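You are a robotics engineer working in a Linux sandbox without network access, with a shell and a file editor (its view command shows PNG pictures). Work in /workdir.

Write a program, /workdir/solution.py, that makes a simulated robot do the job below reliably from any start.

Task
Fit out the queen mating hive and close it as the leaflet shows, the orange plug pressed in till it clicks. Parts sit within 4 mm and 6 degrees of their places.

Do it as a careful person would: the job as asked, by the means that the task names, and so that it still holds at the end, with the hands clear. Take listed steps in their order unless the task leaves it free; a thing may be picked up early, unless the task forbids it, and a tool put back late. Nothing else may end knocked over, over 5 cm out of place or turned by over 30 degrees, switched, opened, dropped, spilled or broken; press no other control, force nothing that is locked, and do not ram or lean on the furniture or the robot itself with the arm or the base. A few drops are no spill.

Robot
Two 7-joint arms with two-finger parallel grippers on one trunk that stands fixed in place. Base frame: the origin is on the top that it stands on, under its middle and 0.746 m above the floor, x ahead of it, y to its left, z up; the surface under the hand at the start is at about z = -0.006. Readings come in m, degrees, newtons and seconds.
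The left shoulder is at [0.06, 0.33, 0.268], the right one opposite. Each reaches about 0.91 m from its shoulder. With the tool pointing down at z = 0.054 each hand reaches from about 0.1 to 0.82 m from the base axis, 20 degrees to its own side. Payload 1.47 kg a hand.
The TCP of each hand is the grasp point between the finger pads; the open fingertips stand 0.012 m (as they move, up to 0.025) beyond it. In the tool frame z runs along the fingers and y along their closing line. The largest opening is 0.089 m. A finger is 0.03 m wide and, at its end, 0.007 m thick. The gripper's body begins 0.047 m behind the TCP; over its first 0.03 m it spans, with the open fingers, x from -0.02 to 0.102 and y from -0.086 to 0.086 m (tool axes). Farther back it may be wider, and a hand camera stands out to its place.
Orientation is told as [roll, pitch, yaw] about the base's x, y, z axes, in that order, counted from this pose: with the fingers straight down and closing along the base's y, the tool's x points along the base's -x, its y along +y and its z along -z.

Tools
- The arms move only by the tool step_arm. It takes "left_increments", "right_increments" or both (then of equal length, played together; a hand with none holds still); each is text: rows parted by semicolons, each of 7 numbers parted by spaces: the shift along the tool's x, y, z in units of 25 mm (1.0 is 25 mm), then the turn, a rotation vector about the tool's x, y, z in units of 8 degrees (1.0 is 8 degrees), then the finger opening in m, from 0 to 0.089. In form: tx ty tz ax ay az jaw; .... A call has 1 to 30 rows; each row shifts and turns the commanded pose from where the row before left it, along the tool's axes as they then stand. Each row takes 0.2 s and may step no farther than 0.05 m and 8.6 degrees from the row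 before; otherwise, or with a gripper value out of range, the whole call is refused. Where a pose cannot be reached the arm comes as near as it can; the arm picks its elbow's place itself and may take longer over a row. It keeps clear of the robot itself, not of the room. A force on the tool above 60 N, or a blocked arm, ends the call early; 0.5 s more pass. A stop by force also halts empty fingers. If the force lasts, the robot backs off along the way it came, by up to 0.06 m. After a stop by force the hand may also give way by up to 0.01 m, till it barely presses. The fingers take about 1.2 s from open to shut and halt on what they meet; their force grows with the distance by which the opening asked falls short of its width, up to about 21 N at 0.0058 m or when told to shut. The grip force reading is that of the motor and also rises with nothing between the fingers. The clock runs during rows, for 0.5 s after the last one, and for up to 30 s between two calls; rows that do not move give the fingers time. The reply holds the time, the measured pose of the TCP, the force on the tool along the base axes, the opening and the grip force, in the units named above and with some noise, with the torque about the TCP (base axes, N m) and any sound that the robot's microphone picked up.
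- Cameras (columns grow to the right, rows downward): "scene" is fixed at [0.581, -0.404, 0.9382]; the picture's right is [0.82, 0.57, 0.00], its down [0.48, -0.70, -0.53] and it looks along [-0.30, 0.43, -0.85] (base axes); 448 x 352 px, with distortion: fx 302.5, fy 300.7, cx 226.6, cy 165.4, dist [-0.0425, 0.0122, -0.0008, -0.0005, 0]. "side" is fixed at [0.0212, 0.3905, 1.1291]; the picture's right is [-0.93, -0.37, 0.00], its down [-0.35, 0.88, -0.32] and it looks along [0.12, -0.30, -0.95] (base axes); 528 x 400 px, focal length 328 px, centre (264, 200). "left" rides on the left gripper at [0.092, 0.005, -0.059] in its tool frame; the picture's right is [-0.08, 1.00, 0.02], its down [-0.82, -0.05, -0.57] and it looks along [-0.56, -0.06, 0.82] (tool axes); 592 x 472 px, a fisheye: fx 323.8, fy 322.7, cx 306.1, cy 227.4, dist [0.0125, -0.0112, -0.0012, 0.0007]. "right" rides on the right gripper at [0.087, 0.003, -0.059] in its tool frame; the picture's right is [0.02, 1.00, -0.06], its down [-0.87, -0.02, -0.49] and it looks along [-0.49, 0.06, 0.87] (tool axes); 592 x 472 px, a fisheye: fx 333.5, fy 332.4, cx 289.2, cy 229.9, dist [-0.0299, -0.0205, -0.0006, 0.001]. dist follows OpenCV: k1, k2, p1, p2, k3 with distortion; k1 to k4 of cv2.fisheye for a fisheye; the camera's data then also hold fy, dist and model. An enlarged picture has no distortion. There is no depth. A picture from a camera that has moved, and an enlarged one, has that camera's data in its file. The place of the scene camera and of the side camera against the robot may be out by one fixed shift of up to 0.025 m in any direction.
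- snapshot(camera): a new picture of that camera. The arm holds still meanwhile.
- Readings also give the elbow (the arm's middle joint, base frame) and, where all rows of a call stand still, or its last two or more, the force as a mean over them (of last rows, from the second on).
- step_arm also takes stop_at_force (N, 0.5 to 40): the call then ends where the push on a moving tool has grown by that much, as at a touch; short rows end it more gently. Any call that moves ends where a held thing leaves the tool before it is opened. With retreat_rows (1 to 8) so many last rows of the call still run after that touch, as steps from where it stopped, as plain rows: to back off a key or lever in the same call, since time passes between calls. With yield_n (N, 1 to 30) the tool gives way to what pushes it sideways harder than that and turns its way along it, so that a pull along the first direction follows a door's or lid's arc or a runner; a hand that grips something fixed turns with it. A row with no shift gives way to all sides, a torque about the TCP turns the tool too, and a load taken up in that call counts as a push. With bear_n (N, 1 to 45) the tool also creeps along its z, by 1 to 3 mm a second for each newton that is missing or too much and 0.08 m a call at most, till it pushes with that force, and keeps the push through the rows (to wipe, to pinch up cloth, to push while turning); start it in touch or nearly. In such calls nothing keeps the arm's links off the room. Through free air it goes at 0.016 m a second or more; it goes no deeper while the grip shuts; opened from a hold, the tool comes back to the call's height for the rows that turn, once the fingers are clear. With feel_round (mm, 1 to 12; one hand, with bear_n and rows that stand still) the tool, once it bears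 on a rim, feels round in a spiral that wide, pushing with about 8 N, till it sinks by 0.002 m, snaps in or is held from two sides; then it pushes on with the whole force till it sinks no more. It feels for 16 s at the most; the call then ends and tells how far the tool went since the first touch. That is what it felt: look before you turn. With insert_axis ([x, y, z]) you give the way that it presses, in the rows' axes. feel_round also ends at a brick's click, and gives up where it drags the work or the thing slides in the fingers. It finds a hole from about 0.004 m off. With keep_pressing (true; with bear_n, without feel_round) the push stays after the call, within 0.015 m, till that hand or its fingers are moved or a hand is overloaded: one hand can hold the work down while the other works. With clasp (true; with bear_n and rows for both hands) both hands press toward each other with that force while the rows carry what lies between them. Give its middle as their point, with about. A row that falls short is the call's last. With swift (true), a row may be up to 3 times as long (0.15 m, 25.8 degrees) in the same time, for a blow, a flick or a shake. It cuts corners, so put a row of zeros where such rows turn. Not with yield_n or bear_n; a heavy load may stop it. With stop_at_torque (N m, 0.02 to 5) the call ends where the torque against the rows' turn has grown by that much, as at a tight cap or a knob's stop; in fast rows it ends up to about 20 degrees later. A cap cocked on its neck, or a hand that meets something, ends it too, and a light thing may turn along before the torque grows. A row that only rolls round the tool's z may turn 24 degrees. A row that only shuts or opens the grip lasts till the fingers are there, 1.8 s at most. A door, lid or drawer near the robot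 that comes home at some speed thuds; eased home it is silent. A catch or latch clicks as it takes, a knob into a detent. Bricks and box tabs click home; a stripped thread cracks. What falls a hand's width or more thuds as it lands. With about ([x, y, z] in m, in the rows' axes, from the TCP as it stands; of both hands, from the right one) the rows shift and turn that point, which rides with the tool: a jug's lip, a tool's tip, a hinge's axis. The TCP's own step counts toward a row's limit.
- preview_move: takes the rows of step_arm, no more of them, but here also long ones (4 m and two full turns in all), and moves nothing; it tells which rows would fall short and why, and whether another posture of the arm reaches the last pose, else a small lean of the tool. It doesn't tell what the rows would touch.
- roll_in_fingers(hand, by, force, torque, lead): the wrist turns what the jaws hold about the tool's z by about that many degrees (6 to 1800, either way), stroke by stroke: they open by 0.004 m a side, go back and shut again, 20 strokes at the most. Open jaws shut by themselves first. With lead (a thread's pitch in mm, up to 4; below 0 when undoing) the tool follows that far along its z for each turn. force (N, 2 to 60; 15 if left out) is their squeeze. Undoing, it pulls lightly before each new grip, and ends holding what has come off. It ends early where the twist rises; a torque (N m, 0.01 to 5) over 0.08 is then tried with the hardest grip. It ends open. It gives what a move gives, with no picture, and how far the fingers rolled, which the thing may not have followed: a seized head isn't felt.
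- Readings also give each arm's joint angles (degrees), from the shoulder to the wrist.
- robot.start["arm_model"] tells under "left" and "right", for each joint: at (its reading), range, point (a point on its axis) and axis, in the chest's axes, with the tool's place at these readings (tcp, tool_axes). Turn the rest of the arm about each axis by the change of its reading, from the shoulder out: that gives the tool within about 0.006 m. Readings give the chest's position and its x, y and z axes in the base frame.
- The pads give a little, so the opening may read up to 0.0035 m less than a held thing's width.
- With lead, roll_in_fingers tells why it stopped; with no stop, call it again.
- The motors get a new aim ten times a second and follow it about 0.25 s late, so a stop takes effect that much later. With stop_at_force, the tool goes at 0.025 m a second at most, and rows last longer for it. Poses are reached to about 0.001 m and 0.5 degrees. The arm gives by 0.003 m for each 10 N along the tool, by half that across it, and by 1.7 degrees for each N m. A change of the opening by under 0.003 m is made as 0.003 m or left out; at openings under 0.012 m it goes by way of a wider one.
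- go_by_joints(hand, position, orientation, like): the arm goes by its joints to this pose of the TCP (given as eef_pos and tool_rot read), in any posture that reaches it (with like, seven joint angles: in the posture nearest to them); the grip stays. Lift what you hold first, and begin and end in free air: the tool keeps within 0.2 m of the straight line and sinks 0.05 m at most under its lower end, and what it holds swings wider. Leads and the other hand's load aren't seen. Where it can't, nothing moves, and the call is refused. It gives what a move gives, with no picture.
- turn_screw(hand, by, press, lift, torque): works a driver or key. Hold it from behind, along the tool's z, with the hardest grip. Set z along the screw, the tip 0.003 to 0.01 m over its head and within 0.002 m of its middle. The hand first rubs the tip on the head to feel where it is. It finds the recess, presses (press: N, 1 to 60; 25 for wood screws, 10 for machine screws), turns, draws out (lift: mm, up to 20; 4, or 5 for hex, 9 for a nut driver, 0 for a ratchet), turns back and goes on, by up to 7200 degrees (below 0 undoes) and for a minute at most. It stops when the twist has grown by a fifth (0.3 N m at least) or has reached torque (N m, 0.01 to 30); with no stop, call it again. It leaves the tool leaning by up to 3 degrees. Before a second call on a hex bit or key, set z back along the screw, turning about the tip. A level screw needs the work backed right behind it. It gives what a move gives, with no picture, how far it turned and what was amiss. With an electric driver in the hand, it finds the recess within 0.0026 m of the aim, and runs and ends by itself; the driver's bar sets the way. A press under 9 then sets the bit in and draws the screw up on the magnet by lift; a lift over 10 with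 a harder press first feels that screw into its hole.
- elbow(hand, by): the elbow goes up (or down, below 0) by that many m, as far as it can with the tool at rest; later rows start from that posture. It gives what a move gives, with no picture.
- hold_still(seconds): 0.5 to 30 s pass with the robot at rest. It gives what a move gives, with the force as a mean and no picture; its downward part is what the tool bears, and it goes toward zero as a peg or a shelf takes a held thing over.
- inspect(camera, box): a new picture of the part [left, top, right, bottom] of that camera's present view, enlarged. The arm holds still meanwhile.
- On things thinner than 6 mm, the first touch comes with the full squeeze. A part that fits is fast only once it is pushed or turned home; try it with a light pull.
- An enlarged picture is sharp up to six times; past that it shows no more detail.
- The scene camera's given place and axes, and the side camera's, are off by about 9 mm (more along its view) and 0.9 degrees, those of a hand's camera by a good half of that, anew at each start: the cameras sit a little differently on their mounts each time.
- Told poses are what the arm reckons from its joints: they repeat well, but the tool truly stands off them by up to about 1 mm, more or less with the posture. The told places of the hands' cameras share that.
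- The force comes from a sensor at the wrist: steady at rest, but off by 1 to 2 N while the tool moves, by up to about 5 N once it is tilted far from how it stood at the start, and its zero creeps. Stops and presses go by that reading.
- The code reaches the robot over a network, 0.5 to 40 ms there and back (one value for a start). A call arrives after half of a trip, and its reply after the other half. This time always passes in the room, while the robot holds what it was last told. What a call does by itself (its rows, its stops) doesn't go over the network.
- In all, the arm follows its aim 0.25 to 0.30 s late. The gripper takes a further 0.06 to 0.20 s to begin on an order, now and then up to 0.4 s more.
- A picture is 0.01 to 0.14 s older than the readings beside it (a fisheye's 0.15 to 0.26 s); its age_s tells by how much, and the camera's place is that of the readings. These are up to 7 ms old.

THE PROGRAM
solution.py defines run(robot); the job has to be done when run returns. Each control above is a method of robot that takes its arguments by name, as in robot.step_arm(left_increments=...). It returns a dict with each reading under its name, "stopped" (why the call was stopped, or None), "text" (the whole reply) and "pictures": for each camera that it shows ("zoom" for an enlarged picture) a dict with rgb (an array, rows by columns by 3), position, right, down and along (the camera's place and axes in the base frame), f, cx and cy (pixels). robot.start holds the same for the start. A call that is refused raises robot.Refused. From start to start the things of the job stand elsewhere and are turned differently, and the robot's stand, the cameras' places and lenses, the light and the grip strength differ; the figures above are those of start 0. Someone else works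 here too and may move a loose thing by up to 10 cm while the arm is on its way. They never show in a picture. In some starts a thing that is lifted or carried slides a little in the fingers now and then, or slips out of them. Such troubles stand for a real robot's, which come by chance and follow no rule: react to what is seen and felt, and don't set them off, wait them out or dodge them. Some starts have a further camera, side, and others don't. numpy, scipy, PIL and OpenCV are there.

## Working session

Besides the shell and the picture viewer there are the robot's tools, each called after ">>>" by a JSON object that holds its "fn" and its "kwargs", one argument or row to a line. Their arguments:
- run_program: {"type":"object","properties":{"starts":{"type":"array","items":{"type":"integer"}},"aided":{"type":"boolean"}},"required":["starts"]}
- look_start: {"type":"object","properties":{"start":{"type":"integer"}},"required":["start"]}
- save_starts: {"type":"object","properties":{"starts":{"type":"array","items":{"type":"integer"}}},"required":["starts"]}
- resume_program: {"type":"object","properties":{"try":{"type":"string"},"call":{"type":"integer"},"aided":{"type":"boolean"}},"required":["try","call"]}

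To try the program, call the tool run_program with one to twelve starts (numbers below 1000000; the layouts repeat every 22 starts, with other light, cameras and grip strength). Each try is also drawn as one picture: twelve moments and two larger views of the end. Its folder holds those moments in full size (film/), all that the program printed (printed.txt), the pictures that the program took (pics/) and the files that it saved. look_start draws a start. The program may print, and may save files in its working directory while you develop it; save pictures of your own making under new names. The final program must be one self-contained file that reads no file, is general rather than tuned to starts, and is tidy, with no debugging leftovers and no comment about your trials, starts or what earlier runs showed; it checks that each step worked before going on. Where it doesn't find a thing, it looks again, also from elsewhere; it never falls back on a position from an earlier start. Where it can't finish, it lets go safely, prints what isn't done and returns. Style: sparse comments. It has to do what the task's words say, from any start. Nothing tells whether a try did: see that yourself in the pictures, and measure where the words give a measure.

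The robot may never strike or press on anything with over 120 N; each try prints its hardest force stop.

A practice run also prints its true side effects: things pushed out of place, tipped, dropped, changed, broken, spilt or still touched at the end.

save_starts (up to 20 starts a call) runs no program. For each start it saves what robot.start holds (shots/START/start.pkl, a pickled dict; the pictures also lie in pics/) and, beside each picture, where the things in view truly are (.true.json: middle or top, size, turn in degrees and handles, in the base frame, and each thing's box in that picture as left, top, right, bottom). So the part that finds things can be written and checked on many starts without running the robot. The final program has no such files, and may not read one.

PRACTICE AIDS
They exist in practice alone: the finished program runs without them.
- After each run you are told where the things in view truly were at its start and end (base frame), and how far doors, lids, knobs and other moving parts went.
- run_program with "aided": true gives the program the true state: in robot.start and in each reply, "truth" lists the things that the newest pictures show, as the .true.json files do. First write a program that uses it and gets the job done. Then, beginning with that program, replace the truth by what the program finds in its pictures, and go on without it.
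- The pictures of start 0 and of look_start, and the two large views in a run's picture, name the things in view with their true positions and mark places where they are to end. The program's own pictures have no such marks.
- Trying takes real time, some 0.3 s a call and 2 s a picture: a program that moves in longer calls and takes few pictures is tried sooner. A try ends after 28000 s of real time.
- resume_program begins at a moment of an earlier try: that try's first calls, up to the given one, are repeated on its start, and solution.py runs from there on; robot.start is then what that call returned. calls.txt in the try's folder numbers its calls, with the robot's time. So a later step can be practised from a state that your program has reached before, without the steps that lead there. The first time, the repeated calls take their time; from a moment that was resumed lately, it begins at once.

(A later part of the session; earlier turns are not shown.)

```bash
cd /workdir && ls src dev && wc -l src/*.py && cat src/g_hand.py
```

```text
dev:
MUJOCO_LOG.TXT
cal.pkl
cal0.pkl
cal0.py
explib.py
m_box.py
m_parts.py
m_stand.py
meas.py
mj.py
mj2.py
mont.py
mv.sh
o.sh
o1.py
o2.py
o3.py
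o_hold.py
o_meet.py
o_plan.py
o_plug.py
o_pull.py
o_twist.py
plotlay.py
r1.py
r10.py
r11.py
r12.py
r13.py
r14.py
r2.py
r3.py
r4.py
r5.py
r6.py
r7.py
r8.py
r9.py
res.py
rlib.py
sub.py
t_common.py
t_len.py
t_pull.py
t_rec.py
t_res.py
t_twist.py
t_twist2.py
truth.py
tw.py
v0.py
v1.py
v10.py
v11.py
v2.py
v3.py
v4.py
v5.py
v6.py
v7.py
v8.py
v9.py
vlib.py

src:
a_geom.py
b_shapes.py
c1_view.py
c2_find.py
d_arm.py
e_bench.py
f_plan.py
g_hand.py
h_job.py
   94 src/a_geom.py
  157 src/b_shapes.py
   85 src/c1_view.py
  207 src/c2_find.py
  277 src/d_arm.py
  223 src/e_bench.py
  168 src/f_plan.py
  220 src/g_hand.py
   96 src/h_job.py
 1527 total
# ---------------------------------------------------------------- handling parts

DRIFT = (5, 5, 0, 0, 0, 2)
FREE_WEIGHT = 1.6
NECK = 0.079
GIVE = np.array([0.15, 0.15, 0.43]) * MM
NUDGES = (0, 1.3), (0, -1.3), (1.5, 0), (-1.5, 0), (0, 2.5), (0, -2.5)


def grasp(bench, arm, part, grip):
    """Goes down from above the part and shuts the fingers on it; gives the force reading of the empty hand."""
    for jaw in (OPEN, grip.width + 0.01):
        spread, least = (ANYHOW, PLAIN) if part.host else (ON_TABLE, SEEN)
        if not bench.track(part, [arm.look(part.middle, part.radius + 0.02)], spread, least=least):
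            raise Lost(part)
        arm.jaw = jaw
        near = backed(part.pose @ grip.pose, 0.04)
        arm.line(near, 0.02)
    if arm.feel(part.pose @ grip.pose, 5, 0.004):
        raise Lost(part, "is not free to be taken")
    arm.settle(part.pose @ grip.pose)
    unladen = arm.weigh()
    arm.set_jaw(0)
    if not -0.004 < arm.gap - grip.width < 0.004:
        raise Lost(part, "is not between the fingers")
    return unladen


def take(bench, part, move):
    arm, start, pull = move.arm, move.start, move.start.pull
    if start.helper:
        pull *= min(1, bear_down(bench, start.helper, HOLD_DOWN, 0.024) / HOLD_DOWN)
        arm.travel(start.hover, bench.no_go())
    else:
        bench.send(arm, start.hover)
    unladen = pull_free(bench, arm, part, move.grip, pull) if part.pinched else grasp(bench, arm, part, move.grip)
    if part.host is bench.stand:
        draw_out(bench, arm, part, move.grip, unladen)
    arm.held, arm.load, arm.grip, part.host, part.pinched = part, part.put(inv(move.grip.pose)), move.grip, arm, False
    arm.feel(shift(z=0.015) @ arm.pose, 8, 0.004)
    arm.rise(arm.links(start.hover)[3][2, 3] - arm.pose[2, 3], 0.015)
    if start.helper:
        lift_clear(bench, arm.other)


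def depth_in(stand, part):
    return stand.at(z=100)[2, 3] - part.bottom


def draw_out(bench, arm, part, grip, unladen):
    """Lifts a part out of the stand. If the rails pinch just a frame's neck, the stand's weight strips them off."""
    def hangs_free(seconds):
        return (unladen - arm.weigh(seconds))[2] < FREE_WEIGHT

    step = 0.003
    while (depth := depth_in(bench.stand, part)) > 0:
        arm.rise(step, 0.004)
        if hangs_free(0.5):
            step = min(2 * step, 0.024)
        elif not (part.shape is FRAME and depth > NECK * part.scale[2] and any(hangs_free(10) for _ in range(30))):
            arm.rise(-step, 0.002)
            raise Jammed(f"the {part.name} is pinched in the stand")
        part.pose = arm.pose @ inv(grip.pose)


def pull_free(bench, arm, part, grip, pull):
    """Draws a pinched part up stroke by stroke, with a fresh grip for each, since it creeps out of the fingers."""
    for _ in range(10):
        unladen = grasp(bench, arm, part, grip)
        depth = depth_in(bench.stand, part)
        stroke = min(depth - 0.012, 0.027) if depth > 0.018 else 0.027
        free = pull_steadily(arm, stroke, np.clip(pull, 2.5, 0.6 * arm.squeeze), unladen)
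        part.pose = arm.pose @ inv(grip.pose)
        if free:
            return unladen
        let_go(arm, grip)
    raise Jammed(f"the {part.name} does not come out of the stand")


def pull_steadily(arm, stroke, pull, unladen):
    """Keeps up an upward pull for the length of the stroke, yielding to twist; tells whether the part came free."""
    course, heights = arm.pose, []
    while (risen := arm.pose[2, 3] - course[2, 3]) < stroke and arm.gap > 0.002:
        push = arm.force - unladen
        if pull + push[2] > 0.7:
            course = about(course[:3, 3], turn(z=3 * np.trunc(arm.torque[2] / 0.6))) @ course
            arm.line(shift(*(push * GIVE)[:2], risen + 0.0015) @ course)
            if (unladen - arm.weigh(2))[2] < FREE_WEIGHT and risen > 0.004 and arm.gap > 0.002:
                return True
        else:
            arm.wait(10)
            heights.append(risen)
            if len(heights) > 15 and risen < heights[-16] + 0.001:
                raise Jammed("it sticks fast between the stand's rails")
    return False


def bear_down(bench, down, force, reach):
    """Sets the shut fingers down and pushes on till the force is reached or something clicks; gives the force."""
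    arm = down.arm
    bench.send(arm, down.hover)
    arm.set_jaw(0)
    arm.line(shift(z=0.012) @ down.pose, 0.01)
    unladen, arm.clicked = arm.weigh(), False
    if not arm.feel(shift(z=-0.012) @ down.pose, 4, 0.002):
        raise Failed("the fingers met nothing to press on")
    for _ in np.arange(0, reach, 0.0015):
        push = arm.force - unladen
        if push[2] > force or arm.clicked:
            break
        arm.line(shift(*(push * GIVE)[:2], -0.0015) @ arm.pose)
    return (arm.force - unladen)[2]


def let_go(arm, grip):
    arm.held = arm.load = None
    arm.set_jaw(release_gap(grip))
    arm.rise(0.035, 0.005)


def lift_clear(bench, arm):
    """Lets go of anything but a carried part, and lifts the hand over all that stands on the table."""
    if not arm.load and arm.jaw == 0 and arm.gap > 0.002:
        arm.set_jaw(max(arm.gap + 0.006, 0.014))
    for _ in range(3):
        hand = arm.balls(arm.joints, arm.gap, arm.load)[0]
        lacking = bench.level + 0.17 - (hand[:, 2] - hand[:, 3]).min()
        if lacking > 0.003:
            arm.feel(shift(z=lacking) @ arm.pose, 6, 0.005)
    if not arm.load:
        arm.set_jaw(OPEN)


def back_off(bench):
    for arm in sorted(bench.arms, key=lambda arm: -arm.gap):
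        with suppress(Failed):
            lift_clear(bench, arm)


def sight(bench, move, eyes):
    """Looks how the load sits in the fingers, and tells whether its host is in view too."""
    arm, part = move.arm, move.arm.held
    part.pose = arm.pose @ arm.load.pose
    views = [eye.look((move.host.pose @ move.seat)[:3, 3] * [1, 1, 0] + (bench.level + 0.13) * UP, 0.2) for eye in eyes]
    found = move.host is bench.table or any(bench.track(move.host, [view], DRIFT) for view in views)
    for view in views[1:]:
        bench.register(view)
    edge_on = part.shape in (EXCLUDER, FRAME) and len(eyes) == 1
    slide, swing = (1, 0.4) if edge_on else (6, 8)
    if bench.track(part, views, (slide, 1, slide, 1.5, swing, arm.grip.spin), part.pose @ arm.grip.spot):
        arm.load = part.put(inv(arm.pose) @ part.pose)
    return found


def over_seat(move, height, nudge=(0, 0)):
    return shift(z=height) @ move.host.at(*nudge) @ move.seat @ inv(move.arm.load.pose)


def altitude(move):
    return move.arm.pose[2, 3] - over_seat(move, 0)[2, 3]


def lower(move, height, slack):
    """Lowers the load to this height over its seat. Where it catches on a rim, it is slid aside till it goes on."""
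    caught = None
    for nudge in ((0, 0), *NUDGES):
        if caught:
            move.arm.line(over_seat(move, caught - 0.0007, nudge), 0.001)
        if not move.arm.feel(over_seat(move, height or -0.005, np.divide(nudge, 2)), 2.5, 0.0025):
            return height > 0
        if altitude(move) < height + slack:
            return True
        if not caught or altitude(move) < caught - 0.004:
            caught = altitude(move)
    return False


def put(bench, part, move, stages, slack):
    """Lowers the part into its seat, looking and correcting at each of the stages: heights over the seat."""
    def call_onlooker():
        if arm.other not in eyes and move.host is not bench.table:
            bench.onlooker(arm.other, part)
            eyes.append(arm.other)

    arm, eyes = move.arm, [move.arm]
    bench.send(arm, move.end.hover)
    if not sight(bench, move, eyes):
        call_onlooker()
        if not sight(bench, move, eyes):
            raise Lost(bench.box)
    arm.line(over_seat(move, np.clip(altitude(move), stages[0], stages[0] + 0.025)), 0.015)
    arm.feel(over_seat(move, stages[0]), 4, 0.004)
    for stage, below in zip(stages, [*stages[1:], move.drop]):
        for _ in range(3):
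            sight(bench, move, eyes)
            arm.settle(over_seat(move, stage))
            if lower(move, below, slack):
                break
            arm.line(over_seat(move, stage), 0.005)
            call_onlooker()
        else:
            raise Failed(f"the {part.name} does not go in")
    part.pose, part.host = move.host.pose @ move.seat, None if move.host is bench.table else bench.box
    let_go(arm, move.grip)
    arm.jaw = OPEN
    arm.line(backed(arm.pose, 0.04), 0.02)
    if part.host:
        views = [eye.look(part.middle, part.radius + 0.04) for eye in eyes]
        bench.track(move.host, views, DRIFT)
        if not bench.track(part, views, (4, 4, 12, 4, 4, 4)):
            raise Lost(part)


def seated(part, host, seats, slack):
    for seat in seats:
        place = part.put(host.pose @ seat)
        miss = part.middle - place.middle
        if norm(miss[:2]) < 0.0035 and miss[2] < slack + 0.001 and norm(rotvec(inv(place.pose) @ part.pose)) < 5:
            return True
    return False
```

```bash
cd /workdir && cat src/h_job.py src/f_plan.py
```

```text
# ---------------------------------------------------------------- the job

# In mm: each part's place in its host, the heights over it to look from, and how far above it it may be let go.
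# Symmetry is the turn after which the part is the same.
Step = namedtuple("Step", "name place stages symmetry host slack", defaults=(180, "box", 2))
STEPS = [
    Step("feeder", (75, 0, 12.8), (120,)),
    Step("float", (75, 28.2, 15.8), (116,), 90),
    Step("float", (75, -28.2, 15.8), (116,), 90),
    Step("excluder", (41, 0, 13), (120, 21)),
    *(Step("frame", (x, 0, 19), (114, 21)) for x in FRAME_X),
    Step("lid", (76.4, 0, 118), (11,)),
    Step("crown board", (-34.7, 0, 118), (13,)),
    Step("plug", (0, 0, -20), (32,), 30, "crown board", 10),
    Step("roof", (0, 0, 100), (32,)),
]


def find_again(bench, thing, host, seats):
    """Looks for a lost thing: first in the stand or the box if it was last over one of them, then on the table."""
    def was_over(other):
        return thing is not other and (np.abs(other.local(thing.middle)[:2]) < other.shape.high.max(0)[:2]).all()

    if was_over(bench.stand) and thing.shape in (EXCLUDER, FRAME):
        last = inv(bench.stand.pose) @ thing.pose
        fall = depth_in(bench.stand, thing) - (thing.shape.height - 9) * thing.scale[2] * MM
        found = bench.seek_in(bench.stand, thing, [shift(z=z) @ last for z in (fall, fall / 2, 0, 0.02)])
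    else:
        found = was_over(bench.box) and bench.seek_in(host, thing, seats[:1])
    if not found:
        bench.seek(thing)


def fit_part(bench, step):
    part = next(thing for thing in bench.things if thing.name == step.name and thing.host is not bench.box)
    host = next(thing for thing in bench.things if thing.name == step.host)
    place, stages, slack = (np.multiply(value, host.scale[0] * MM) for value in (step.place, step.stages, step.slack))
    seats = [shift(*place) @ turn(z=yaw) for yaw in range(0, 360, step.symmetry)]
    trouble = None
    for _ in range(7):
        try:
            if isinstance(trouble, Lost):
                find_again(bench, trouble.thing, host, seats)
            else:
                move = plan_move(bench, part, host, seats)
                if part.host is not move.arm:
                    take(bench, part, move)
                put(bench, part, move, *((stages, slack) if move.host is host else ([0.01], 0.003)))
            if seated(part, host, seats, slack):
                return part
            trouble = None
        except Failed as failure:
            trouble = failure
            print(f"{step.name}: {trouble}")
            back_off(bench)
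            if isinstance(trouble, Jammed):
                if part.pinched:
                    break
                part.pinched = True
    raise Failed(f"the {step.name} could not be put in its place")


def press_plug(bench, plug):
    clicked = any(arm.clicked for arm in bench.arms)
    for down in presses(bench, plug.world((0, 0, PLUG.height)), bench.obstacles(plug))[:3]:
        with suppress(Failed):
            bear_down(bench, down, 10 if clicked else 52, 0.05)
        back_off(bench)
        if clicked or down.arm.clicked:
            return
    raise Failed("the plug did not click")


def clear_hands(bench):
    """Sets down whatever is still held, and parks the arms."""
    for part in [arm.held for arm in bench.arms if arm.held]:
        with suppress(Failed):
            put(bench, part, plan_move(bench, part, bench.table, list(free_seats(bench, part))), [0.01], 0.01)
    back_off(bench)
    for arm in bench.arms:
        with suppress(Failed):
            bench.park(arm)


def run(robot):
    bench, done = Bench(robot), 0
    try:
        bench.survey()
        for step in STEPS:
            part = fit_part(bench, step)
            if part.shape is PLUG:
                press_plug(bench, part)
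            done += 1
    except Failed as trouble:
        print(f"Stopped: {trouble}. Not done: {', '.join(step.name for step in STEPS[done:])}.")
    clear_hands(bench)
# ---------------------------------------------------------------- choosing how to take a part

Handle = namedtuple("Handle", "spots yaws width depths spin")
Grip = namedtuple("Grip", "cost pose width spot spin")
Station = namedtuple("Station", "cost arm pose joints hover helper pull", defaults=(None, 0))
Move = namedtuple("Move", "cost arm grip start host seat drop end")

# Where the fingers go, in mm: onto a spot from its +z, closing along its y once that is turned by one of the yaws.
# Spin is how many degrees the handle may roll between the pads.
HANDLES = {
    FEEDER: [Handle([shift(z=103)], (0, 180), 8, (24, 16), 1.5)],
    FLOAT: [Handle([shift(z=96)], range(0, 360, 90), 12, (16, 12), 15)],
    EXCLUDER: [Handle([shift(0, y, 101) for y in (0, 30, -30)], (90, 270), 10, (9, 5), 1.5)],
    FRAME: [Handle([shift(0, y, 95) for y in (0, 30, -30)], (90, 270), 20, (9, 5), 1.5)],
    LID: [Handle([shift(z=30)], range(0, 360, 45), 19.6, (17,), 10)],
    CROWN: [Handle([shift(x, 0, 30) for x in (42, -42)], (90, 270), 19.6, (17,), 10)],
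    PLUG: [Handle([turn(z=roll) @ shift(-11, 0, 44) @ turn(y=-90) for roll in (0, 20, -20)], (0, 180), 22, (20, 13), 0),
           Handle([shift(z=45)], range(0, 360, 90), 22, (14,), 0)],
    ROOF: [Handle([shift(z=82)], (0, 180), 20, (17,), 1)],
}
TILTS = (0, 15, -15, 30, -30, 45, 60)
PAD = 0.015
STAND_WEIGHT, HOLD_DOWN, HARDEST_PULL = 4.5, 35, 12


def tilted(tilt, gap):
    """The TCP of a hand that leans round its closing line, with the pads' lower corner near the origin."""
    corner = PAD * np.sin(np.radians(tilt))
    return shift(x=-corner, z=abs(corner)) @ turn(y=tilt) @ FINGERS_DOWN @ shift(z=-fingertip(gap))


def grips(part):
    """Poses of the TCP in the part's axes."""
    scale = part.scale[0] * MM
    for spots, yaws, width, depths, spin in HANDLES[part.shape]:
        for spot, yaw, tilt, depth in itertools.product(spots, yaws, TILTS, depths):
            pose = shift(*spot[:3, 3] * (scale - 1)) @ spot @ turn(z=yaw) @ shift(z=-depth * scale)
            cost = abs(spot[1, 3]) / 30 + 3 * (1 - depth / depths[0])
            yield Grip(cost, pose @ tilted(tilt, width * scale), width * scale, pose, spin)


def release_gap(grip):
    return max(grip.width + 0.004, 0.014)


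def backed(pose, distance):
    return shift(z=distance / 2) @ pose @ shift(z=-distance / 2)


def slant(pose):
    return lean(pose @ FINGERS_DOWN)


def hand_fits(pose, gap, things):
    balls = np.vstack([gripper_balls(backed(pose, distance), gap) for distance in (0, 0.015, 0.04)])
    return all((thing.distance(balls[:, :3]) > 1.1 * balls[:, 3]).all() for thing in things)


def station(bench, arm, pose, gap, things, part=None):
    """How the arm stands with the hand at the pose and lifted clear above it, and at what cost; or None."""
    joints = arm.posture(pose)
    if joints is None or pose[2, 0] < -0.55 or arm.room(joints, gap, things).min() < -0.001:
        return None
    load, lowest = (part.put(inv(pose) @ part.pose), part.bottom) if part else (None, pose[2, 3] - 0.03)
    for height in (0.19, 0.165, 0.145, 0.12, 0.06):
        hover = arm.posture(shift(z=max(bench.level + height - lowest, 0.03)) @ pose, OPEN)
        if hover is not None and arm.room(hover, OPEN, things, load).min() > 0.008:
            return Station(max(arm.strain(joints), arm.strain(hover)) + 8 * (0.19 - height), arm, pose, joints, hover)
    return None


def stations(bench, pose, gap, things, part=None):
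    arms = bench.arms if hand_fits(pose, gap, things + [part] if part else things) else ()
    return [found for arm in arms if (found := station(bench, arm, pose, gap, things, part))]


def presses(bench, point, things):
    """The ways to set the shut fingertips on a point, the easiest first."""
    found = [press._replace(cost=press.cost + tilt / 40)
             for tilt, yaw in itertools.product((0, 20, 40, 55, 70), range(0, 360, 30))
             for press in stations(bench, shift(*point) @ turn(z=yaw) @ tilted(tilt, 0), 0, things)]
    return sorted(found, key=lambda press: press.cost)


def hold_downs(bench):
    """The ways to press on the stand's end boards, or on its rails between the parts that hang there."""
    stand = bench.stand
    taken = sorted([-131, 131] + [stand.local(part.middle)[0] for part in bench.things if part.host is stand])
    spots = [*itertools.product((-131, 131), (-45, 0, 45)), *itertools.product(np.add(taken[1:], taken[:-1]) / 2, (-62, 62))]
    return [(np.array(spot), presses(bench, stand.world((*spot, 102)), bench.obstacles())) for spot in spots]


def steadied(stand, start, downs):
    """The station with a helper: the other hand holding the stand down where that allows the hardest pull."""
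    def levers(spot):
        return np.append(STAND.high.max(0)[:2] - spot, STAND.high.max(0)[:2] + spot)

    def pull(spot, force=HOLD_DOWN):
        steadying = 0.85 * force * levers(spot) + STAND_WEIGHT * levers(0)
        return min(*steadying / levers(stand.local(start.pose[:3, 3])[:2]), HARDEST_PULL)

    options = [(2 * (HARDEST_PULL / pull(spot) - 1) + down.cost / 3, pull(spot), down)
               for spot, ways in downs for down in ways if down.arm is not start.arm]
    for cost, allowed, down in sorted(options, key=lambda option: option[0]):
        if all(start.arm.own_room(joints, OPEN, beside=down.joints) > 0.025 for joints in (start.joints, start.hover)):
            return start._replace(cost=start.cost + cost, helper=down, pull=allowed)
    return start._replace(cost=start.cost + 10, pull=pull(0, 0))


def best_move(bench, part, host, seats, limit=np.inf):
    """The easiest way to bring the part to one of the seats, which are poses in the host's axes; or None."""
    things, held = bench.obstacles(part), part.host in bench.arms
    choices = [part.host.grip._replace(pose=inv(part.host.load.pose))] if held else list(grips(part))
    downs = hold_downs(bench) if part.pinched else None

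    @cache
    def starts(choice):
        if held:
            return [Station(0, part.host, None, None, None)]
        found = stations(bench, part.pose @ choices[choice].pose, choices[choice].width + 0.01, things, part)
        return [steadied(bench.stand, start, downs) for start in found] if downs else found

    options = sorted((grip.cost + (slant(part.pose @ grip.pose) / 90) ** 2 + (slant(seat @ grip.pose) / 35) ** 2, i, j)
                     for i, grip in enumerate(choices) for j, seat in enumerate(seats)
                     if slant(part.pose @ grip.pose) < 70 and slant(seat @ grip.pose) < 65)
    best = None
    for cost, i, j in options:
        if cost + 0.1 > limit or not starts(i):
            continue
        grip, goal = choices[i], host.pose @ seats[j]
        drops = (drop for drop in np.arange(20) * MM
                 if hand_fits(shift(z=drop) @ goal @ grip.pose, release_gap(grip), things))
        for drop, start in itertools.product(itertools.islice(drops, 1), starts(i)):
            placed = part.put(shift(z=drop) @ goal)
            if end := station(bench, start.arm, placed.pose @ grip.pose, grip.width, things, placed):
                total = cost + start.cost + end.cost + 60 * drop
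                if total < limit:
                    best, limit = Move(total, start.arm, grip, start, host, seats[j], drop, end), total
    return best


def free_seats(bench, part):
    """Poses in which the part lies as it does now on the emptiest spots of the table, in the table's axes."""
    spots = np.array([(x, y, 0.01) for x in np.arange(0.2, 0.56, 0.02) for y in np.arange(-0.55, 0.56, 0.02)
                      if cv2.pointPolygonTest(bench.ground, (x, y), True) > 0.07])
    room = np.min([thing.distance(spots) for thing in bench.rivals(part)], 0)
    centred = shift(*-part.middle[:2], -part.bottom) @ part.pose
    for _ in range(8):
        spot = spots[room.argmax()]
        if room.max() > part.radius + 0.01:
            yield from (shift(*spot[:2]) @ turn(z=yaw) @ centred for yaw in range(0, 360, 60))
        room[norm(spots - spot) < 0.12] = 0


def plan_move(bench, part, host, seats):
    """A move to one of the seats or, where that is awkward, to a spot from which it will be easy."""
    best = best_move(bench, part, host, seats)
    awkward = not best or best.cost > 2.8
    for seat in free_seats(bench, part) if awkward and part.host is None else ():
        with bench.imagining(part, bench.table.pose @ seat):
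            second = best_move(bench, part, host, seats, min(3, best.cost - 1) if best else 3)
        if second and (first := best_move(bench, part, bench.table, [seat])):
            return first
    if not best:
        raise Failed(f"no grip brings the {part.name} to its place")
    return best
```

```bash
cd /workdir && cat src/e_bench.py src/a_geom.py
```

```text
# ---------------------------------------------------------------- what is on the table

SEEN, PLAIN, SURE = 0.22, 0.33, 0.36
ON_TABLE = (8, 8, 0, 0, 0, 6, 1, 1)
ANYHOW = (6, 6, 6, 4, 4, 4)
ANY_SIZE = (8, 8, 0, 0, 0, 3, 4.5, 4.5, 4.5)
FALLEN = {FEEDER: [(0, 90), (90, 0), (0, 180)], FLOAT: [(0, 99)], EXCLUDER: [(0, 88)], FRAME: [(0, 88)]}


class Bench:
    """The two arms, and what they have seen of the things on the table."""

    def __init__(self, robot):
        readings = dict(robot.start)
        self.arms = left, right = [Arm(robot, side, readings) for side in ("left", "right")]
        left.other, right.other = right, left
        self.things, self.furniture = [], [Thing("all that is unseen", UNSEEN, shift())]
        self.table = self.ground = self.box = self.stand = None
        self.asides = itertools.cycle((0, 18, -18))

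    @property
    def level(self):
        return self.table.pose[2, 3] if self.table else 0.0

    def others(self, thing):
        return [other for other in self.things if other is not thing]

    def obstacles(self, *but):
        return [thing for thing in self.things if thing.host not in self.arms and thing not in but] + self.furniture

    def no_go(self):
        """The obstacles, and the whole layer in which things may stand."""
        return self.obstacles() + [Thing("layer", TABLE, shift(z=self.level + 0.125))]

    def park(self, arm):
        try:
            arm.park(self.no_go())
        except NoWay:
            arm.other.park(self.no_go())
            arm.park(self.no_go())

    def send(self, arm, joints):
        self.park(arm.other)
        arm.travel(joints, self.no_go())

    def views(self, arm, target, radius, sides):
        """Pictures of the target from those of the sides (distance, yaw, tilt) that the arm gets to."""
        for side in sides:
            joints = arm.vantage(target, *side, self.no_go())
            if joints is not None:
                with suppress(NoWay):
                    self.send(arm, joints)
                    yield arm.look(target, radius)

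    def overview(self):
        """Pictures of the whole table, each time from other spots."""
        aside, spots = next(self.asides), ((-60, 0.26), (-18, 0.46), (22, 0.5), (58, 0.3))
        targets = [(arm, arm.shoulder * [1, 1, 0] + turn(z=(inward + aside) * arm.signs[0])[:3, 0] * reach)
                   for arm in self.arms for inward, reach in spots]
        return [view for arm, target in targets for view in self.views(arm, target, 1, [(0.55, 180, 20)])]

    def close_ups(self, target, radius):
        distance = max(0.3, 1.7 * radius)
        sides = [(distance, yaw, tilt) for yaw, tilt in ((100, 5), (180, 40), (260, 5), (180, -5), (20, 20))]
        arms = sorted(self.arms, key=lambda arm: (bool(arm.load), norm(arm.shoulder - target)))
        return list(itertools.islice((view for arm in arms for view in self.views(arm, target, radius, sides)), 3))

    def onlooker(self, arm, held):
        """Brings the free arm to where it sees the box and, from the side, what the other one holds over it."""
        target, things = self.box.world((0, 0, 150)), self.no_go() + [held]
        side = (heading(arm.other.pose[:3, 1]) - heading(target - arm.shoulder) + 90) % 180 - 90
        ways = (0.7 * side, -30), (0.7 * side + 180, 65), (0, -30), (180, 65), (90, 0), (270, 0)
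        for (yaw, tilt), distance in itertools.product(ways, (0.4, 0.5, 0.6, 0.75)):
            joints = arm.vantage(target, distance, yaw, tilt, things, arm.other.joints)
            if joints is not None:
                with suppress(NoWay):
                    return arm.travel(joints, things)

    def register(self, view):
        """Shifts a view so that it agrees with the others on where the box is."""
        seen = fit(self.box, [view], (4, 4, 4), self.others(self.box))
        if seen.score > SEEN:
            view.told = self.box.pose @ inv(seen.pose) @ view.told

    @contextmanager
    def imagining(self, thing, pose):
        thing.pose, pose = pose, thing.pose
        yield
        thing.pose = pose

    def update(self, thing, pose):
        """Takes on a new pose of the thing; what it bears goes along."""
        change = pose @ inv(thing.pose)
        for other in self.things:
            if thing in (other, other.host):
                other.pose = squared(change @ other.pose)

    def track(self, thing, views, spread, frame=None, least=SEEN):
        seen = fit(thing, views, spread, self.others(thing), frame)
        if seen.score > least:
            self.update(thing, seen.pose)
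        return seen.score > least

    def candidates(self, plan, thing, fallen=False):
        """Where the thing may be lying on the table, the likeliest place first."""
        rivals, found = self.rivals(thing), []
        if thing.shape is BOX:
            found = search(plan, thing, rivals, count=3)
        elif thing.shape is STAND:
            for looks, scale in ((FULL_STAND, 1), (STAND, 0.97), (STAND, 1.02)):
                found += search(plan, Thing(thing.name, STAND, thing.pose, scale), rivals, ANY_SIZE, count=4, looks=looks)
        else:
            for rest in [(0, 90), (0, 75)] if thing.shape is PLUG else [(0, 0)] + fallen * FALLEN.get(thing.shape, []):
                laid = thing.put(shift(z=self.level - thing.put(turn(*rest)).bottom) @ turn(*rest))
                found += search(plan, laid, rivals, (5, 5, 0, 0, 0, 8), (0, 360 if any(rest) else 180),
                                6 if thing.radius > 0.07 else 14)
        return sorted(found, key=lambda seen: -seen.score)

    def rivals(self, thing):
        return [other for other in self.obstacles(thing) if other.host is not thing and other.shape is not TABLE]

    def confirmed(self, thing, candidates):
        """Takes a close look at the likeliest places, and settles on the best if it bears the thing out."""
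        looked = []
        for guess in candidates:
            if len(looked) < 3 and all(seen.score < SURE and norm(guess.middle - seen.middle) > 0.01 for seen in looked):
                views = self.close_ups(guess.middle, guess.radius + 0.03)
                looked.append(fit(guess, views, ON_TABLE, self.rivals(thing)))
        best = max(looked, key=lambda seen: seen.score, default=None)
        if best is None or best.score < SEEN:
            return False
        self.update(thing, best.pose)
        thing.host = None
        return True

    def seek_in(self, host, thing, seats):
        """Looks for a thing at some poses in its host's axes; tells whether it is near one of them."""
        views = self.close_ups(host.world((0, 0, host.shape.height)), 0.17)
        if not self.track(host, views, ON_TABLE, least=PLAIN):
            self.seek(host.host or host)
            views = self.close_ups(host.world((0, 0, host.shape.height)), 0.17)
        found = [fit(thing.put(host.pose @ seat), views, (10, 10, 14, 6, 6, 10), self.others(thing)) for seat in seats]
        best = max(found, key=lambda seen: seen.score)
        if best.score > PLAIN:
            thing.pose, thing.host = best.pose, host.host or host
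        return best.score > PLAIN

    def seek(self, thing):
        """Finds a thing on the table again: near where it was, or else anywhere."""
        plan = Plan(self.close_ups(thing.middle, 0.25), thing.middle - 0.3, thing.middle + 0.3, 0.002)
        if not self.confirmed(thing, self.candidates(plan, thing, True)[:1]):
            self.seek_everywhere(thing)

    def seek_everywhere(self, thing):
        if not self.confirmed(thing, self.candidates(Plan(self.overview(), *TABLE_AREA, 0.002), thing, True)):
            raise Failed(f"the {thing.name} is nowhere to be seen")

    def add(self, plan, name, shape):
        unplaced = Thing(name, shape, shift(z=self.level), self.box.scale)
        found = self.candidates(plan, unplaced)
        thing = found[0] if found else unplaced
        if thing.score < SURE and not self.confirmed(thing, found):
            self.seek_everywhere(thing)
        self.things.append(thing)
        return thing

    def add_easel(self, plan):
        def behind_box(guess):
            return guess.middle[0] > self.box.middle[0] + 0.1

        leaflet = Thing("leaflet", LEAFLET, shift(z=self.level + 0.136) @ turn(x=60))
        for seen in search(plan, leaflet, self.things, (15, 40, 8, 0, 0, 3, 6, 6), (-120, -60), 8, behind_box)[:1]:
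            foot = shift(z=self.level - seen.pose[2, 3]) @ seen.pose @ turn(x=-60)
            self.furniture.append(Thing("leaflet", EASEL, foot, seen.scale[0]))

    def add_hanging(self, radius):
        """Looks for the top bars of the excluder and the frames in the stand; tells whether all were found."""
        def hangs(bar):
            return (np.abs(stand.local(bar.middle)[:2]) < (119, 9)).all()

        stand, scale = self.stand, self.box.scale[0]
        views = self.close_ups(stand.world((0, 0, 100)), radius)
        seen = fit(stand, views, ANY_SIZE)
        stand.pose, stand.scale = seen.pose, seen.scale
        plan, bars = Plan(views, stand.middle - 0.17, stand.middle + 0.17, 0.0015), []
        for (name, shape), top in itertools.product((("excluder", EXCLUDER), ("frame", FRAME)), (8, 17)):
            bar = Thing(name, Shape(shape.blocks[:2]), stand.at(z=100) @ shift(z=(top - shape.height * scale) * MM), scale)
            bars += [(seen, shape) for seen in search(plan, bar, [stand], (3, 3, 7, 2, 2, 3), (-22, 23), 8, hangs)]
        missing, hanging = [EXCLUDER] + 4 * [FRAME], []
        for bar, shape in sorted(bars, key=lambda found: -found[0].score):
            if shape in missing and bar.score > SEEN and all(norm(bar.middle - part.middle) > 0.014 for part in hanging):
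                missing.remove(shape)
                hanging.append(Thing(bar.name, shape, bar.pose, scale))
                hanging[-1].host, hanging[-1].score = stand, bar.score
        if not missing:
            self.things += hanging
        return not missing

    def survey(self):
        for arm in sorted(self.arms, key=lambda arm: arm.pose[1, 3] * arm.signs[0]):
            self.park(arm)
        views = self.overview()
        box = find_box(views)
        sides = (0.3, 20, 30), (0.36, 100, 0), (0.28, 180, 45), (0.26, 180, -10), (0.24, 270, 18)
        self.box = calibrate(box, [view for arm in self.arms[::-1]
                                   for view in self.views(arm, box.world((0, 0, 110)), 0.17, sides)])
        self.table = Thing("table", TABLE, shift(z=self.box.pose[2, 3]))
        self.things, self.furniture = [self.box], [self.table]
        coarse, fine = Plan(views, *TABLE_AREA, 0.004), Plan(views, *TABLE_AREA, 0.002)
        self.add_easel(coarse)
        self.add(coarse, "roof", ROOF)
        self.stand = self.add(coarse, "stand", STAND)
        for name, shape in (("crown board", CROWN), ("lid", LID), ("feeder", FEEDER), ("float", FLOAT),
                            ("float", FLOAT), ("plug", PLUG)):
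            self.add(fine, name, shape)
        with suppress(Failed):
            self.add(fine, "plug block", BLOCK)
        if not any(self.add_hanging(radius) for radius in (0.18, 0.21, 0.25)):
            raise Failed("the frames and the excluder are not all to be seen in the stand")
        borne = [arm.shoulder for arm in self.arms] + [thing.outline() for thing in self.things]
        self.ground = cv2.convexHull(np.vstack(borne)[:, :2].astype(np.float32))
        for arm in self.arms:
            arm.set_jaw(OPEN)
"""Fits out the queen mating hive and closes it, in the order of the leaflet."""
import itertools
import re
from collections import namedtuple
from contextlib import contextmanager, suppress
from functools import cache, cached_property

import cv2
import numpy as np
from scipy import linalg, ndimage, optimize
from scipy.spatial.transform import Rotation

MM = 0.001
UP = np.array([0.0, 0.0, 1.0])
FINGERS_DOWN = np.diag([-1.0, 1.0, -1.0, 1.0])


class Failed(Exception):
    """A step did not work."""


class NoWay(Failed):
    """An arm cannot get to a posture."""


class Jammed(Failed):
    """The stand's rails pinch a part."""


class Lost(Failed):
    def __init__(self, thing, how="is not where it was"):
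        super().__init__(f"the {thing.name} {how}")
        self.thing = thing


# ---------------------------------------------------------------- poses

def shift(x=0.0, y=0.0, z=0.0):
    pose = np.eye(4)
    pose[:3, 3] = x, y, z
    return pose


def turn(x=0.0, y=0.0, z=0.0):
    pose = np.eye(4)
    pose[:3, :3] = cv2.Rodrigues(np.radians([x, y, z]))[0]
    return pose


def inv(pose):
    back = np.eye(4)
    back[:3, :3] = pose[:3, :3].T
    back[:3, 3] = -pose[:3, 3] @ pose[:3, :3]
    return back


def squared(pose):
    exact = shift(*pose[:3, 3])
    exact[:3, :3] = Rotation.from_matrix(pose[:3, :3]).as_matrix()
    return exact


def carry(pose, points):
    return np.asarray(points) @ pose[:3, :3].T + pose[:3, 3]


def about(point, rotation):
    return shift(*point) @ rotation @ shift(*-np.asarray(point))


def rotvec(pose):
    return Rotation.from_matrix(pose[:3, :3]).as_rotvec(degrees=True)


def between(start, end, part):
    pose = start @ turn(*part * rotvec(inv(start) @ end))
    pose[:3, 3] += part * (end[:3, 3] - start[:3, 3])
    return pose


def heading(vector):
    return np.degrees(np.arctan2(vector[1], vector[0]))


def lean(pose):
    return np.degrees(np.arccos(np.clip(pose[2, 2], -1, 1)))


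def norm(vectors):
    return np.sqrt((np.asarray(vectors) ** 2).sum(-1))


def unit(vectors):
    return vectors / (norm(vectors)[..., None] + 1e-12)
```

```bash
cd /workdir && cat src/d_arm.py
```

```text
# ---------------------------------------------------------------- arms

UPPER_ARM = np.array([0.0525, 0.0, 0.293])
FOREARM = np.array([-0.0775, 0.0, 0.3425])
HAND = np.array([-0.076, 0.0, 0.2469])
FLANGE = np.diag([-1.0, -1.0, 1.0])
WIDEST = 0.089
OPEN = 0.06
PARKED = np.array([-55.0, -15, 0, 100, 0, 95, 0])


def hinge(axis, angle):
    i, j = (axis + 1) % 3, (axis + 2) % 3
    matrix = np.zeros(np.shape(angle) + (3, 3))
    matrix[..., axis, axis] = 1
    matrix[..., i, i] = matrix[..., j, j] = np.cos(angle)
    matrix[..., j, i] = np.sin(angle)
    matrix[..., i, j] = -np.sin(angle)
    return matrix


def fingertip(gap):
    """How far the fingertips stand beyond the TCP."""
    return np.sqrt(0.055 ** 2 - (gap / 2 - 0.009) ** 2) - 0.030


def gripper_balls(pose, gap):
    """The hand as balls (x, y, z, radius)."""
    tip, half = fingertip(gap) / MM, gap / 2 / MM
    side = [(x, half + 3.5, tip - z, 3.5) for x in (-12, -4, 4, 12) for z in (3.2, 9, 15, 22, 30)]
    side += [(0, half + 7, tip - 17, 7), (0, half + 8, tip - 42, 10), (0, 36 + 0.7 * half, -44, 15),
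             (0, 24, -70, 27), (0, 18, -110, 34)]
    middle = [(-34, 0, -98, 24), (89, 3, -68, 24), (55, 0, -100, 12), (0, 0, -150, 42), (0, 0, -195, 45),
              (0, 0, -245, 48)]
    balls = np.array(side + [(x, -y, z, r) for x, y, z, r in side] + middle) * MM
    return np.column_stack([carry(pose, balls[:, :3]), balls[:, 3]])


def rod(start, end, radius, count):
    return np.column_stack([np.linspace(start, end, count), np.full(count, radius)])


def ball_gap(some, others):
    return (norm(some[:, None, :3] - others[:, :3]) - some[:, None, 3] - others[:, 3]).min()


class Arm:
    def __init__(self, robot, side, readings):
        self.robot, self.side, self.readings = robot, side, readings
        model = robot.start["arm_model"][side]
        self.shoulder = np.add(model["point"][1], robot.start["chest position"])
        self.limits = np.array(model["range"])
        self.signs = np.array([-1, 1, -1, 1, -1, 1, -1]) if side == "left" else np.ones(7)
        self.jaw = min(self.gap, WIDEST)
        self.camera = Camera(robot.start["pictures"][side], self.pose)
        self.other = self.held = self.load = self.grip = None
        self.shunned, self.clicked = [], False

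    @property
    def pose(self):
        pose = shift(*self.readings[self.side + "_eef_pos"])
        pose[:3, :3] = Rotation.from_euler("xyz", self.readings[self.side + "_tool_rot"], degrees=True).as_matrix()
        return pose @ FINGERS_DOWN

    @property
    def joints(self):
        return np.array(self.readings[self.side + "_joint angles"])

    @property
    def force(self):
        return np.array(self.readings[self.side + "_contact_force"])

    @property
    def torque(self):
        return np.array(self.readings[self.side + "_wrist_torque"])

    @property
    def gap(self):
        return self.readings[self.side + "_finger_gap"]

    @property
    def squeeze(self):
        return self.readings[self.side + "_grip_force"]

    def links(self, joints):
        q = np.radians(joints * self.signs)
        upper = hinge(2, q[0]) @ hinge(1, q[1]) @ hinge(2, q[2])
        fore = upper @ hinge(1, q[3])
        hand = fore @ hinge(2, q[4]) @ hinge(1, q[5])
        elbow = self.shoulder + upper @ UPPER_ARM
        wrist = elbow + fore @ FOREARM
        pose = shift(*wrist + hand @ HAND)
        pose[:3, :3] = hand @ hinge(2, q[6]) @ FLANGE
        return elbow, wrist - 0.23 * fore[:, 2], wrist, pose

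    def postures(self, pose):
        """All joint angles that reach the pose, by a sweep of the last joint; the easiest come first."""
        q7 = np.radians(np.arange(-170, 170.1, 0.5))
        hand = pose[:3, :3] @ FLANGE @ hinge(2, -q7)
        wrist = pose[:3, 3] - self.shoulder - hand @ HAND
        bend = (norm(wrist) ** 2 - UPPER_ARM @ UPPER_ARM - FOREARM @ FOREARM) / (2 * norm(UPPER_ARM) * norm(FOREARM))
        q7, hand, wrist, bend = (a[np.abs(bend) < 0.97] for a in (q7, hand, wrist, bend))
        q4 = np.arccos(bend) + np.arctan2(*UPPER_ARM[::2]) - np.arctan2(*FOREARM[::2])
        v, w = hinge(1, -q4) @ UPPER_ARM + FOREARM, np.einsum("nji,nj->ni", hand, wrist)
        found = []
        for wrist_way, shoulder_way in itertools.product((1, -1), repeat=2):
            with np.errstate(invalid="ignore"):
                q6 = wrist_way * np.arccos(v[:, 2] / norm(w[:, ::2])) - np.arctan2(w[:, 0], w[:, 2])
                q5 = np.arctan2(0, v[:, 0]) - np.arctan2(w[:, 1], np.cos(q6) * w[:, 0] + np.sin(q6) * w[:, 2])
                upper = shoulder_way * hand @ hinge(1, -q6) @ hinge(2, -q5) @ hinge(1, -q4)
                q2 = shoulder_way * np.arccos(shoulder_way * upper[:, 2, 2])
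            q1, q3 = np.arctan2(upper[:, 1, 2], upper[:, 0, 2]), np.arctan2(upper[:, 2, 1], -upper[:, 2, 0])
            found.append(np.column_stack([q1, q2, q3, q4, q5, q6, q7]))
        found = (np.degrees(np.vstack(found)) * self.signs + 180) % 360 - 180
        room = np.minimum(found - self.limits[:, 0], self.limits[:, 1] - found).min(1)
        found = found[room > 4]
        return found[np.argsort(self.strain(found))]

    def strain(self, joints):
        room = np.minimum(joints - self.limits[:, 0], self.limits[:, 1] - joints)
        return (joints / 60) ** 2 @ [0.02, 0, 1, 0, 0.3, 0, 0] + np.exp(-room / 8).sum(-1)

    def balls(self, joints, gap, load=None):
        """The hand with its load, and the rest of the arm."""
        elbow, crook, wrist, pose = self.links(joints)
        hand = gripper_balls(pose, gap)
        if load:
            hand = np.vstack([hand, np.pad(carry(pose, load.outline()), ((0, 0), (0, 1)))])
        return hand, np.vstack([rod(self.shoulder, elbow, 0.07, 5), rod(crook, wrist, 0.055, 5)])

    def own_room(self, joints, gap, load=None, beside=PARKED):
        """The least gap to the robot's own parts, with the other arm's joints as given."""
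        hand, arm = self.balls(joints, gap, load)
        foot = rod(self.shoulder * [1, 1, 0], self.shoulder, 0.065, 8)
        rest = np.vstack([foot * [1, -1, 1, 2.3], rod(self.other.shoulder, self.other.links(beside)[0], 0.15, 4),
                          *self.other.balls(beside, self.other.gap), rod((-0.02, 0, 0), (-0.08, 0, 0.6), 0.035, 12)])
        return min(ball_gap(np.vstack([hand, arm[-1:]]), np.vstack([foot, arm[:3]])),
                   ball_gap(np.vstack([hand, arm]), rest))

    def room(self, joints, gap, things, load=None):
        """The gap to each of the things."""
        balls = np.vstack(self.balls(joints, gap, load))
        return np.array([(thing.distance(balls[:, :3]) - balls[:, 3]).min() for thing in things])

    def posture(self, pose, gap=0.03, beside=PARKED):
        options = self.postures(pose)
        for joints in options[[i for i in (0, 8, 20, 40, 80, 160) if i < len(options)]]:
            shunned = any(np.abs(joints - other)[:6].max() < 12 for other in self.shunned)
            if not shunned and self.own_room(joints, gap, beside=beside) > 0.004:
                return joints
        return None

    def call(self, control, **arguments):
        try:
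            reply = getattr(self.robot, control)(**arguments)
        except self.robot.Refused as refusal:
            raise NoWay(f"{control} was refused: {refusal}") from None
        self.readings.update(reply)
        self.clicked |= bool(re.search("heard.*(snap|click)", reply["text"]))
        if self.load and (self.gap < 0.002 or "left the tool" in (reply["stopped"] or "")):
            part = self.held
            part.pose, part.host, self.held, self.load = self.pose @ self.load.pose, None, None, None
            raise Lost(part, "slipped out of the fingers")
        return reply

    def look(self, target, radius):
        """A picture from the hand's camera, enlarged round the target where that shows more."""
        self.wait(0.5)
        point = carry(inv(self.pose @ self.camera.mount), target)
        half = max(50, np.arctan(radius / norm(point)) * self.camera.lens["f"])
        if half > 210:
            picture = self.call("snapshot", camera=self.side)["pictures"][self.side]
        else:
            middle = np.clip(project(self.camera.lens, point), half, self.camera.size - 1 - half)
            box = [int(edge) for edge in (*middle - half, *middle + half)]
            picture = self.call("inspect", camera=self.side, box=box)["pictures"]["zoom"]
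        balls = [balls for arm in (self, self.other) for balls in arm.balls(arm.joints, arm.gap)]
        return View(self.camera, picture, np.vstack(balls))

    def rows(self, target, step):
        start = self.pose
        way, rotation = target[:3, 3] - start[:3, 3], rotvec(inv(start) @ target)
        count = int(max(1, np.ceil(norm(way) / step), np.ceil(norm(rotation) / 8)))
        return [" ".join(f"{value:.5f}" for value in (*way @ between(start, target, i / count)[:3, :3] / count / 0.025,
                                                      *rotation / count / 8, self.jaw)) for i in range(count)]

    def move(self, target, step, **guard):
        rows = self.rows(target, step)
        for i in range(0, len(rows), 30):
            reply = self.call("step_arm", **{self.side + "_increments": "; ".join(rows[i:i + 30])}, **guard)
            if reply["stopped"]:
                return reply["stopped"]
        return None

    def line(self, target, step=0.04):
        if stopped := self.move(target, step):
            raise Failed(stopped)

    def feel(self, target, force, step):
        """Moves gently in a straight line; tells whether a touch ended it early."""
        return bool(self.move(target, step, stop_at_force=force))

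    def rise(self, height, step):
        self.line(shift(z=height) @ self.pose, step)

    def settle(self, target):
        for _ in range(3):
            miss = inv(self.pose) @ target
            size = max(norm(miss[:3, 3]) / MM, norm(rotvec(miss)))
            if size < 0.5:
                break
            self.line(between(self.pose, target, 1 - 0.3 / size))

    def set_jaw(self, opening):
        self.jaw = float(np.clip(opening, 0, WIDEST))
        self.line(self.pose)

    def wait(self, seconds):
        self.call("hold_still", seconds=seconds)

    def weigh(self, seconds=0.5):
        self.wait(seconds)
        return self.force

    def drawn_in(self, joints):
        """A high, folded posture that faces the same way as the given one."""
        pose = self.links(joints)[3]
        facing = heading(pose[:3, 3] - self.shoulder)
        return np.array([np.clip(facing, -165, 165) * self.signs[0], -22, 0, 105, 0, 97, joints[6]])

    def swing(self, goal):
        count = 1 + int((np.abs(goal - self.joints) / [80, 60, 60, 90, 90, 90, 400]).max())
        for joints in np.linspace(self.joints, goal, count + 1)[1:]:
            pose = self.links(joints)[3]
            angles = Rotation.from_matrix((pose @ FINGERS_DOWN)[:3, :3]).as_euler("xyz", degrees=True)
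            reply = self.call("go_by_joints", hand=self.side, position=pose[:3, 3].tolist(),
                              orientation=angles.tolist(), like=joints.tolist())
            if reply["stopped"]:
                raise Failed(reply["stopped"])

    def travel(self, goal, things):
        """Goes through free air to the goal's joint angles, by the most direct route that is clear."""
        def clearance(joints):
            return np.append(self.room(joints, self.gap, things, self.load),
                             self.own_room(joints, self.gap, self.load, self.other.joints) + 0.015)

        needed = np.minimum(np.minimum(clearance(self.joints), clearance(goal)) - 0.003, 0.025)
        for draws_in in ((0, 0), (1, 0), (0, 1), (1, 1)):
            ends = self.joints, goal
            route = [self.joints, *map(self.drawn_in, itertools.compress(ends, draws_in)), goal]
            if all((clearance(joints) > needed).all() for a, b in zip(route, route[1:])
                   for joints in np.linspace(a, b, 3 + int(np.abs(b - a).max() / 6))):
                with suppress(NoWay):
                    for joints in route[1:]:
                        self.swing(joints)
                    return
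        self.shunned.append(goal)
        raise NoWay(f"the {self.side} arm has no clear way")

    def park(self, things):
        goal = np.append(PARKED[:6], np.clip(self.joints[6], -150, 150))
        if np.abs(goal - self.joints).max() > 10:
            self.travel(goal, things)

    def vantage(self, target, distance, yaw, tilt, things, beside=PARKED):
        """Joint angles that show the target to the camera, from as near to the asked side as the arm reaches."""
        facing = heading(target - self.shoulder)
        aim = carry(self.camera.mount, unit(np.array([0, -0.2, 1])) * distance)
        for outward, swing in itertools.product((0, 15, -15, 30, 45), (0, -25, 25, -50, 50)):
            pose = (shift(*target) @ turn(z=facing) @ turn(y=-outward) @ turn(z=yaw + swing) @ turn(y=tilt)
                    @ FINGERS_DOWN @ shift(*-aim))
            joints = self.posture(pose, self.gap, beside)
            if (joints is not None and self.strain(joints) < 2
                    and self.own_room(joints, self.gap, self.load, beside) > 0.02
                    and self.room(joints, self.gap, things, self.load).min() > 0.03):
                return joints
        return None
```

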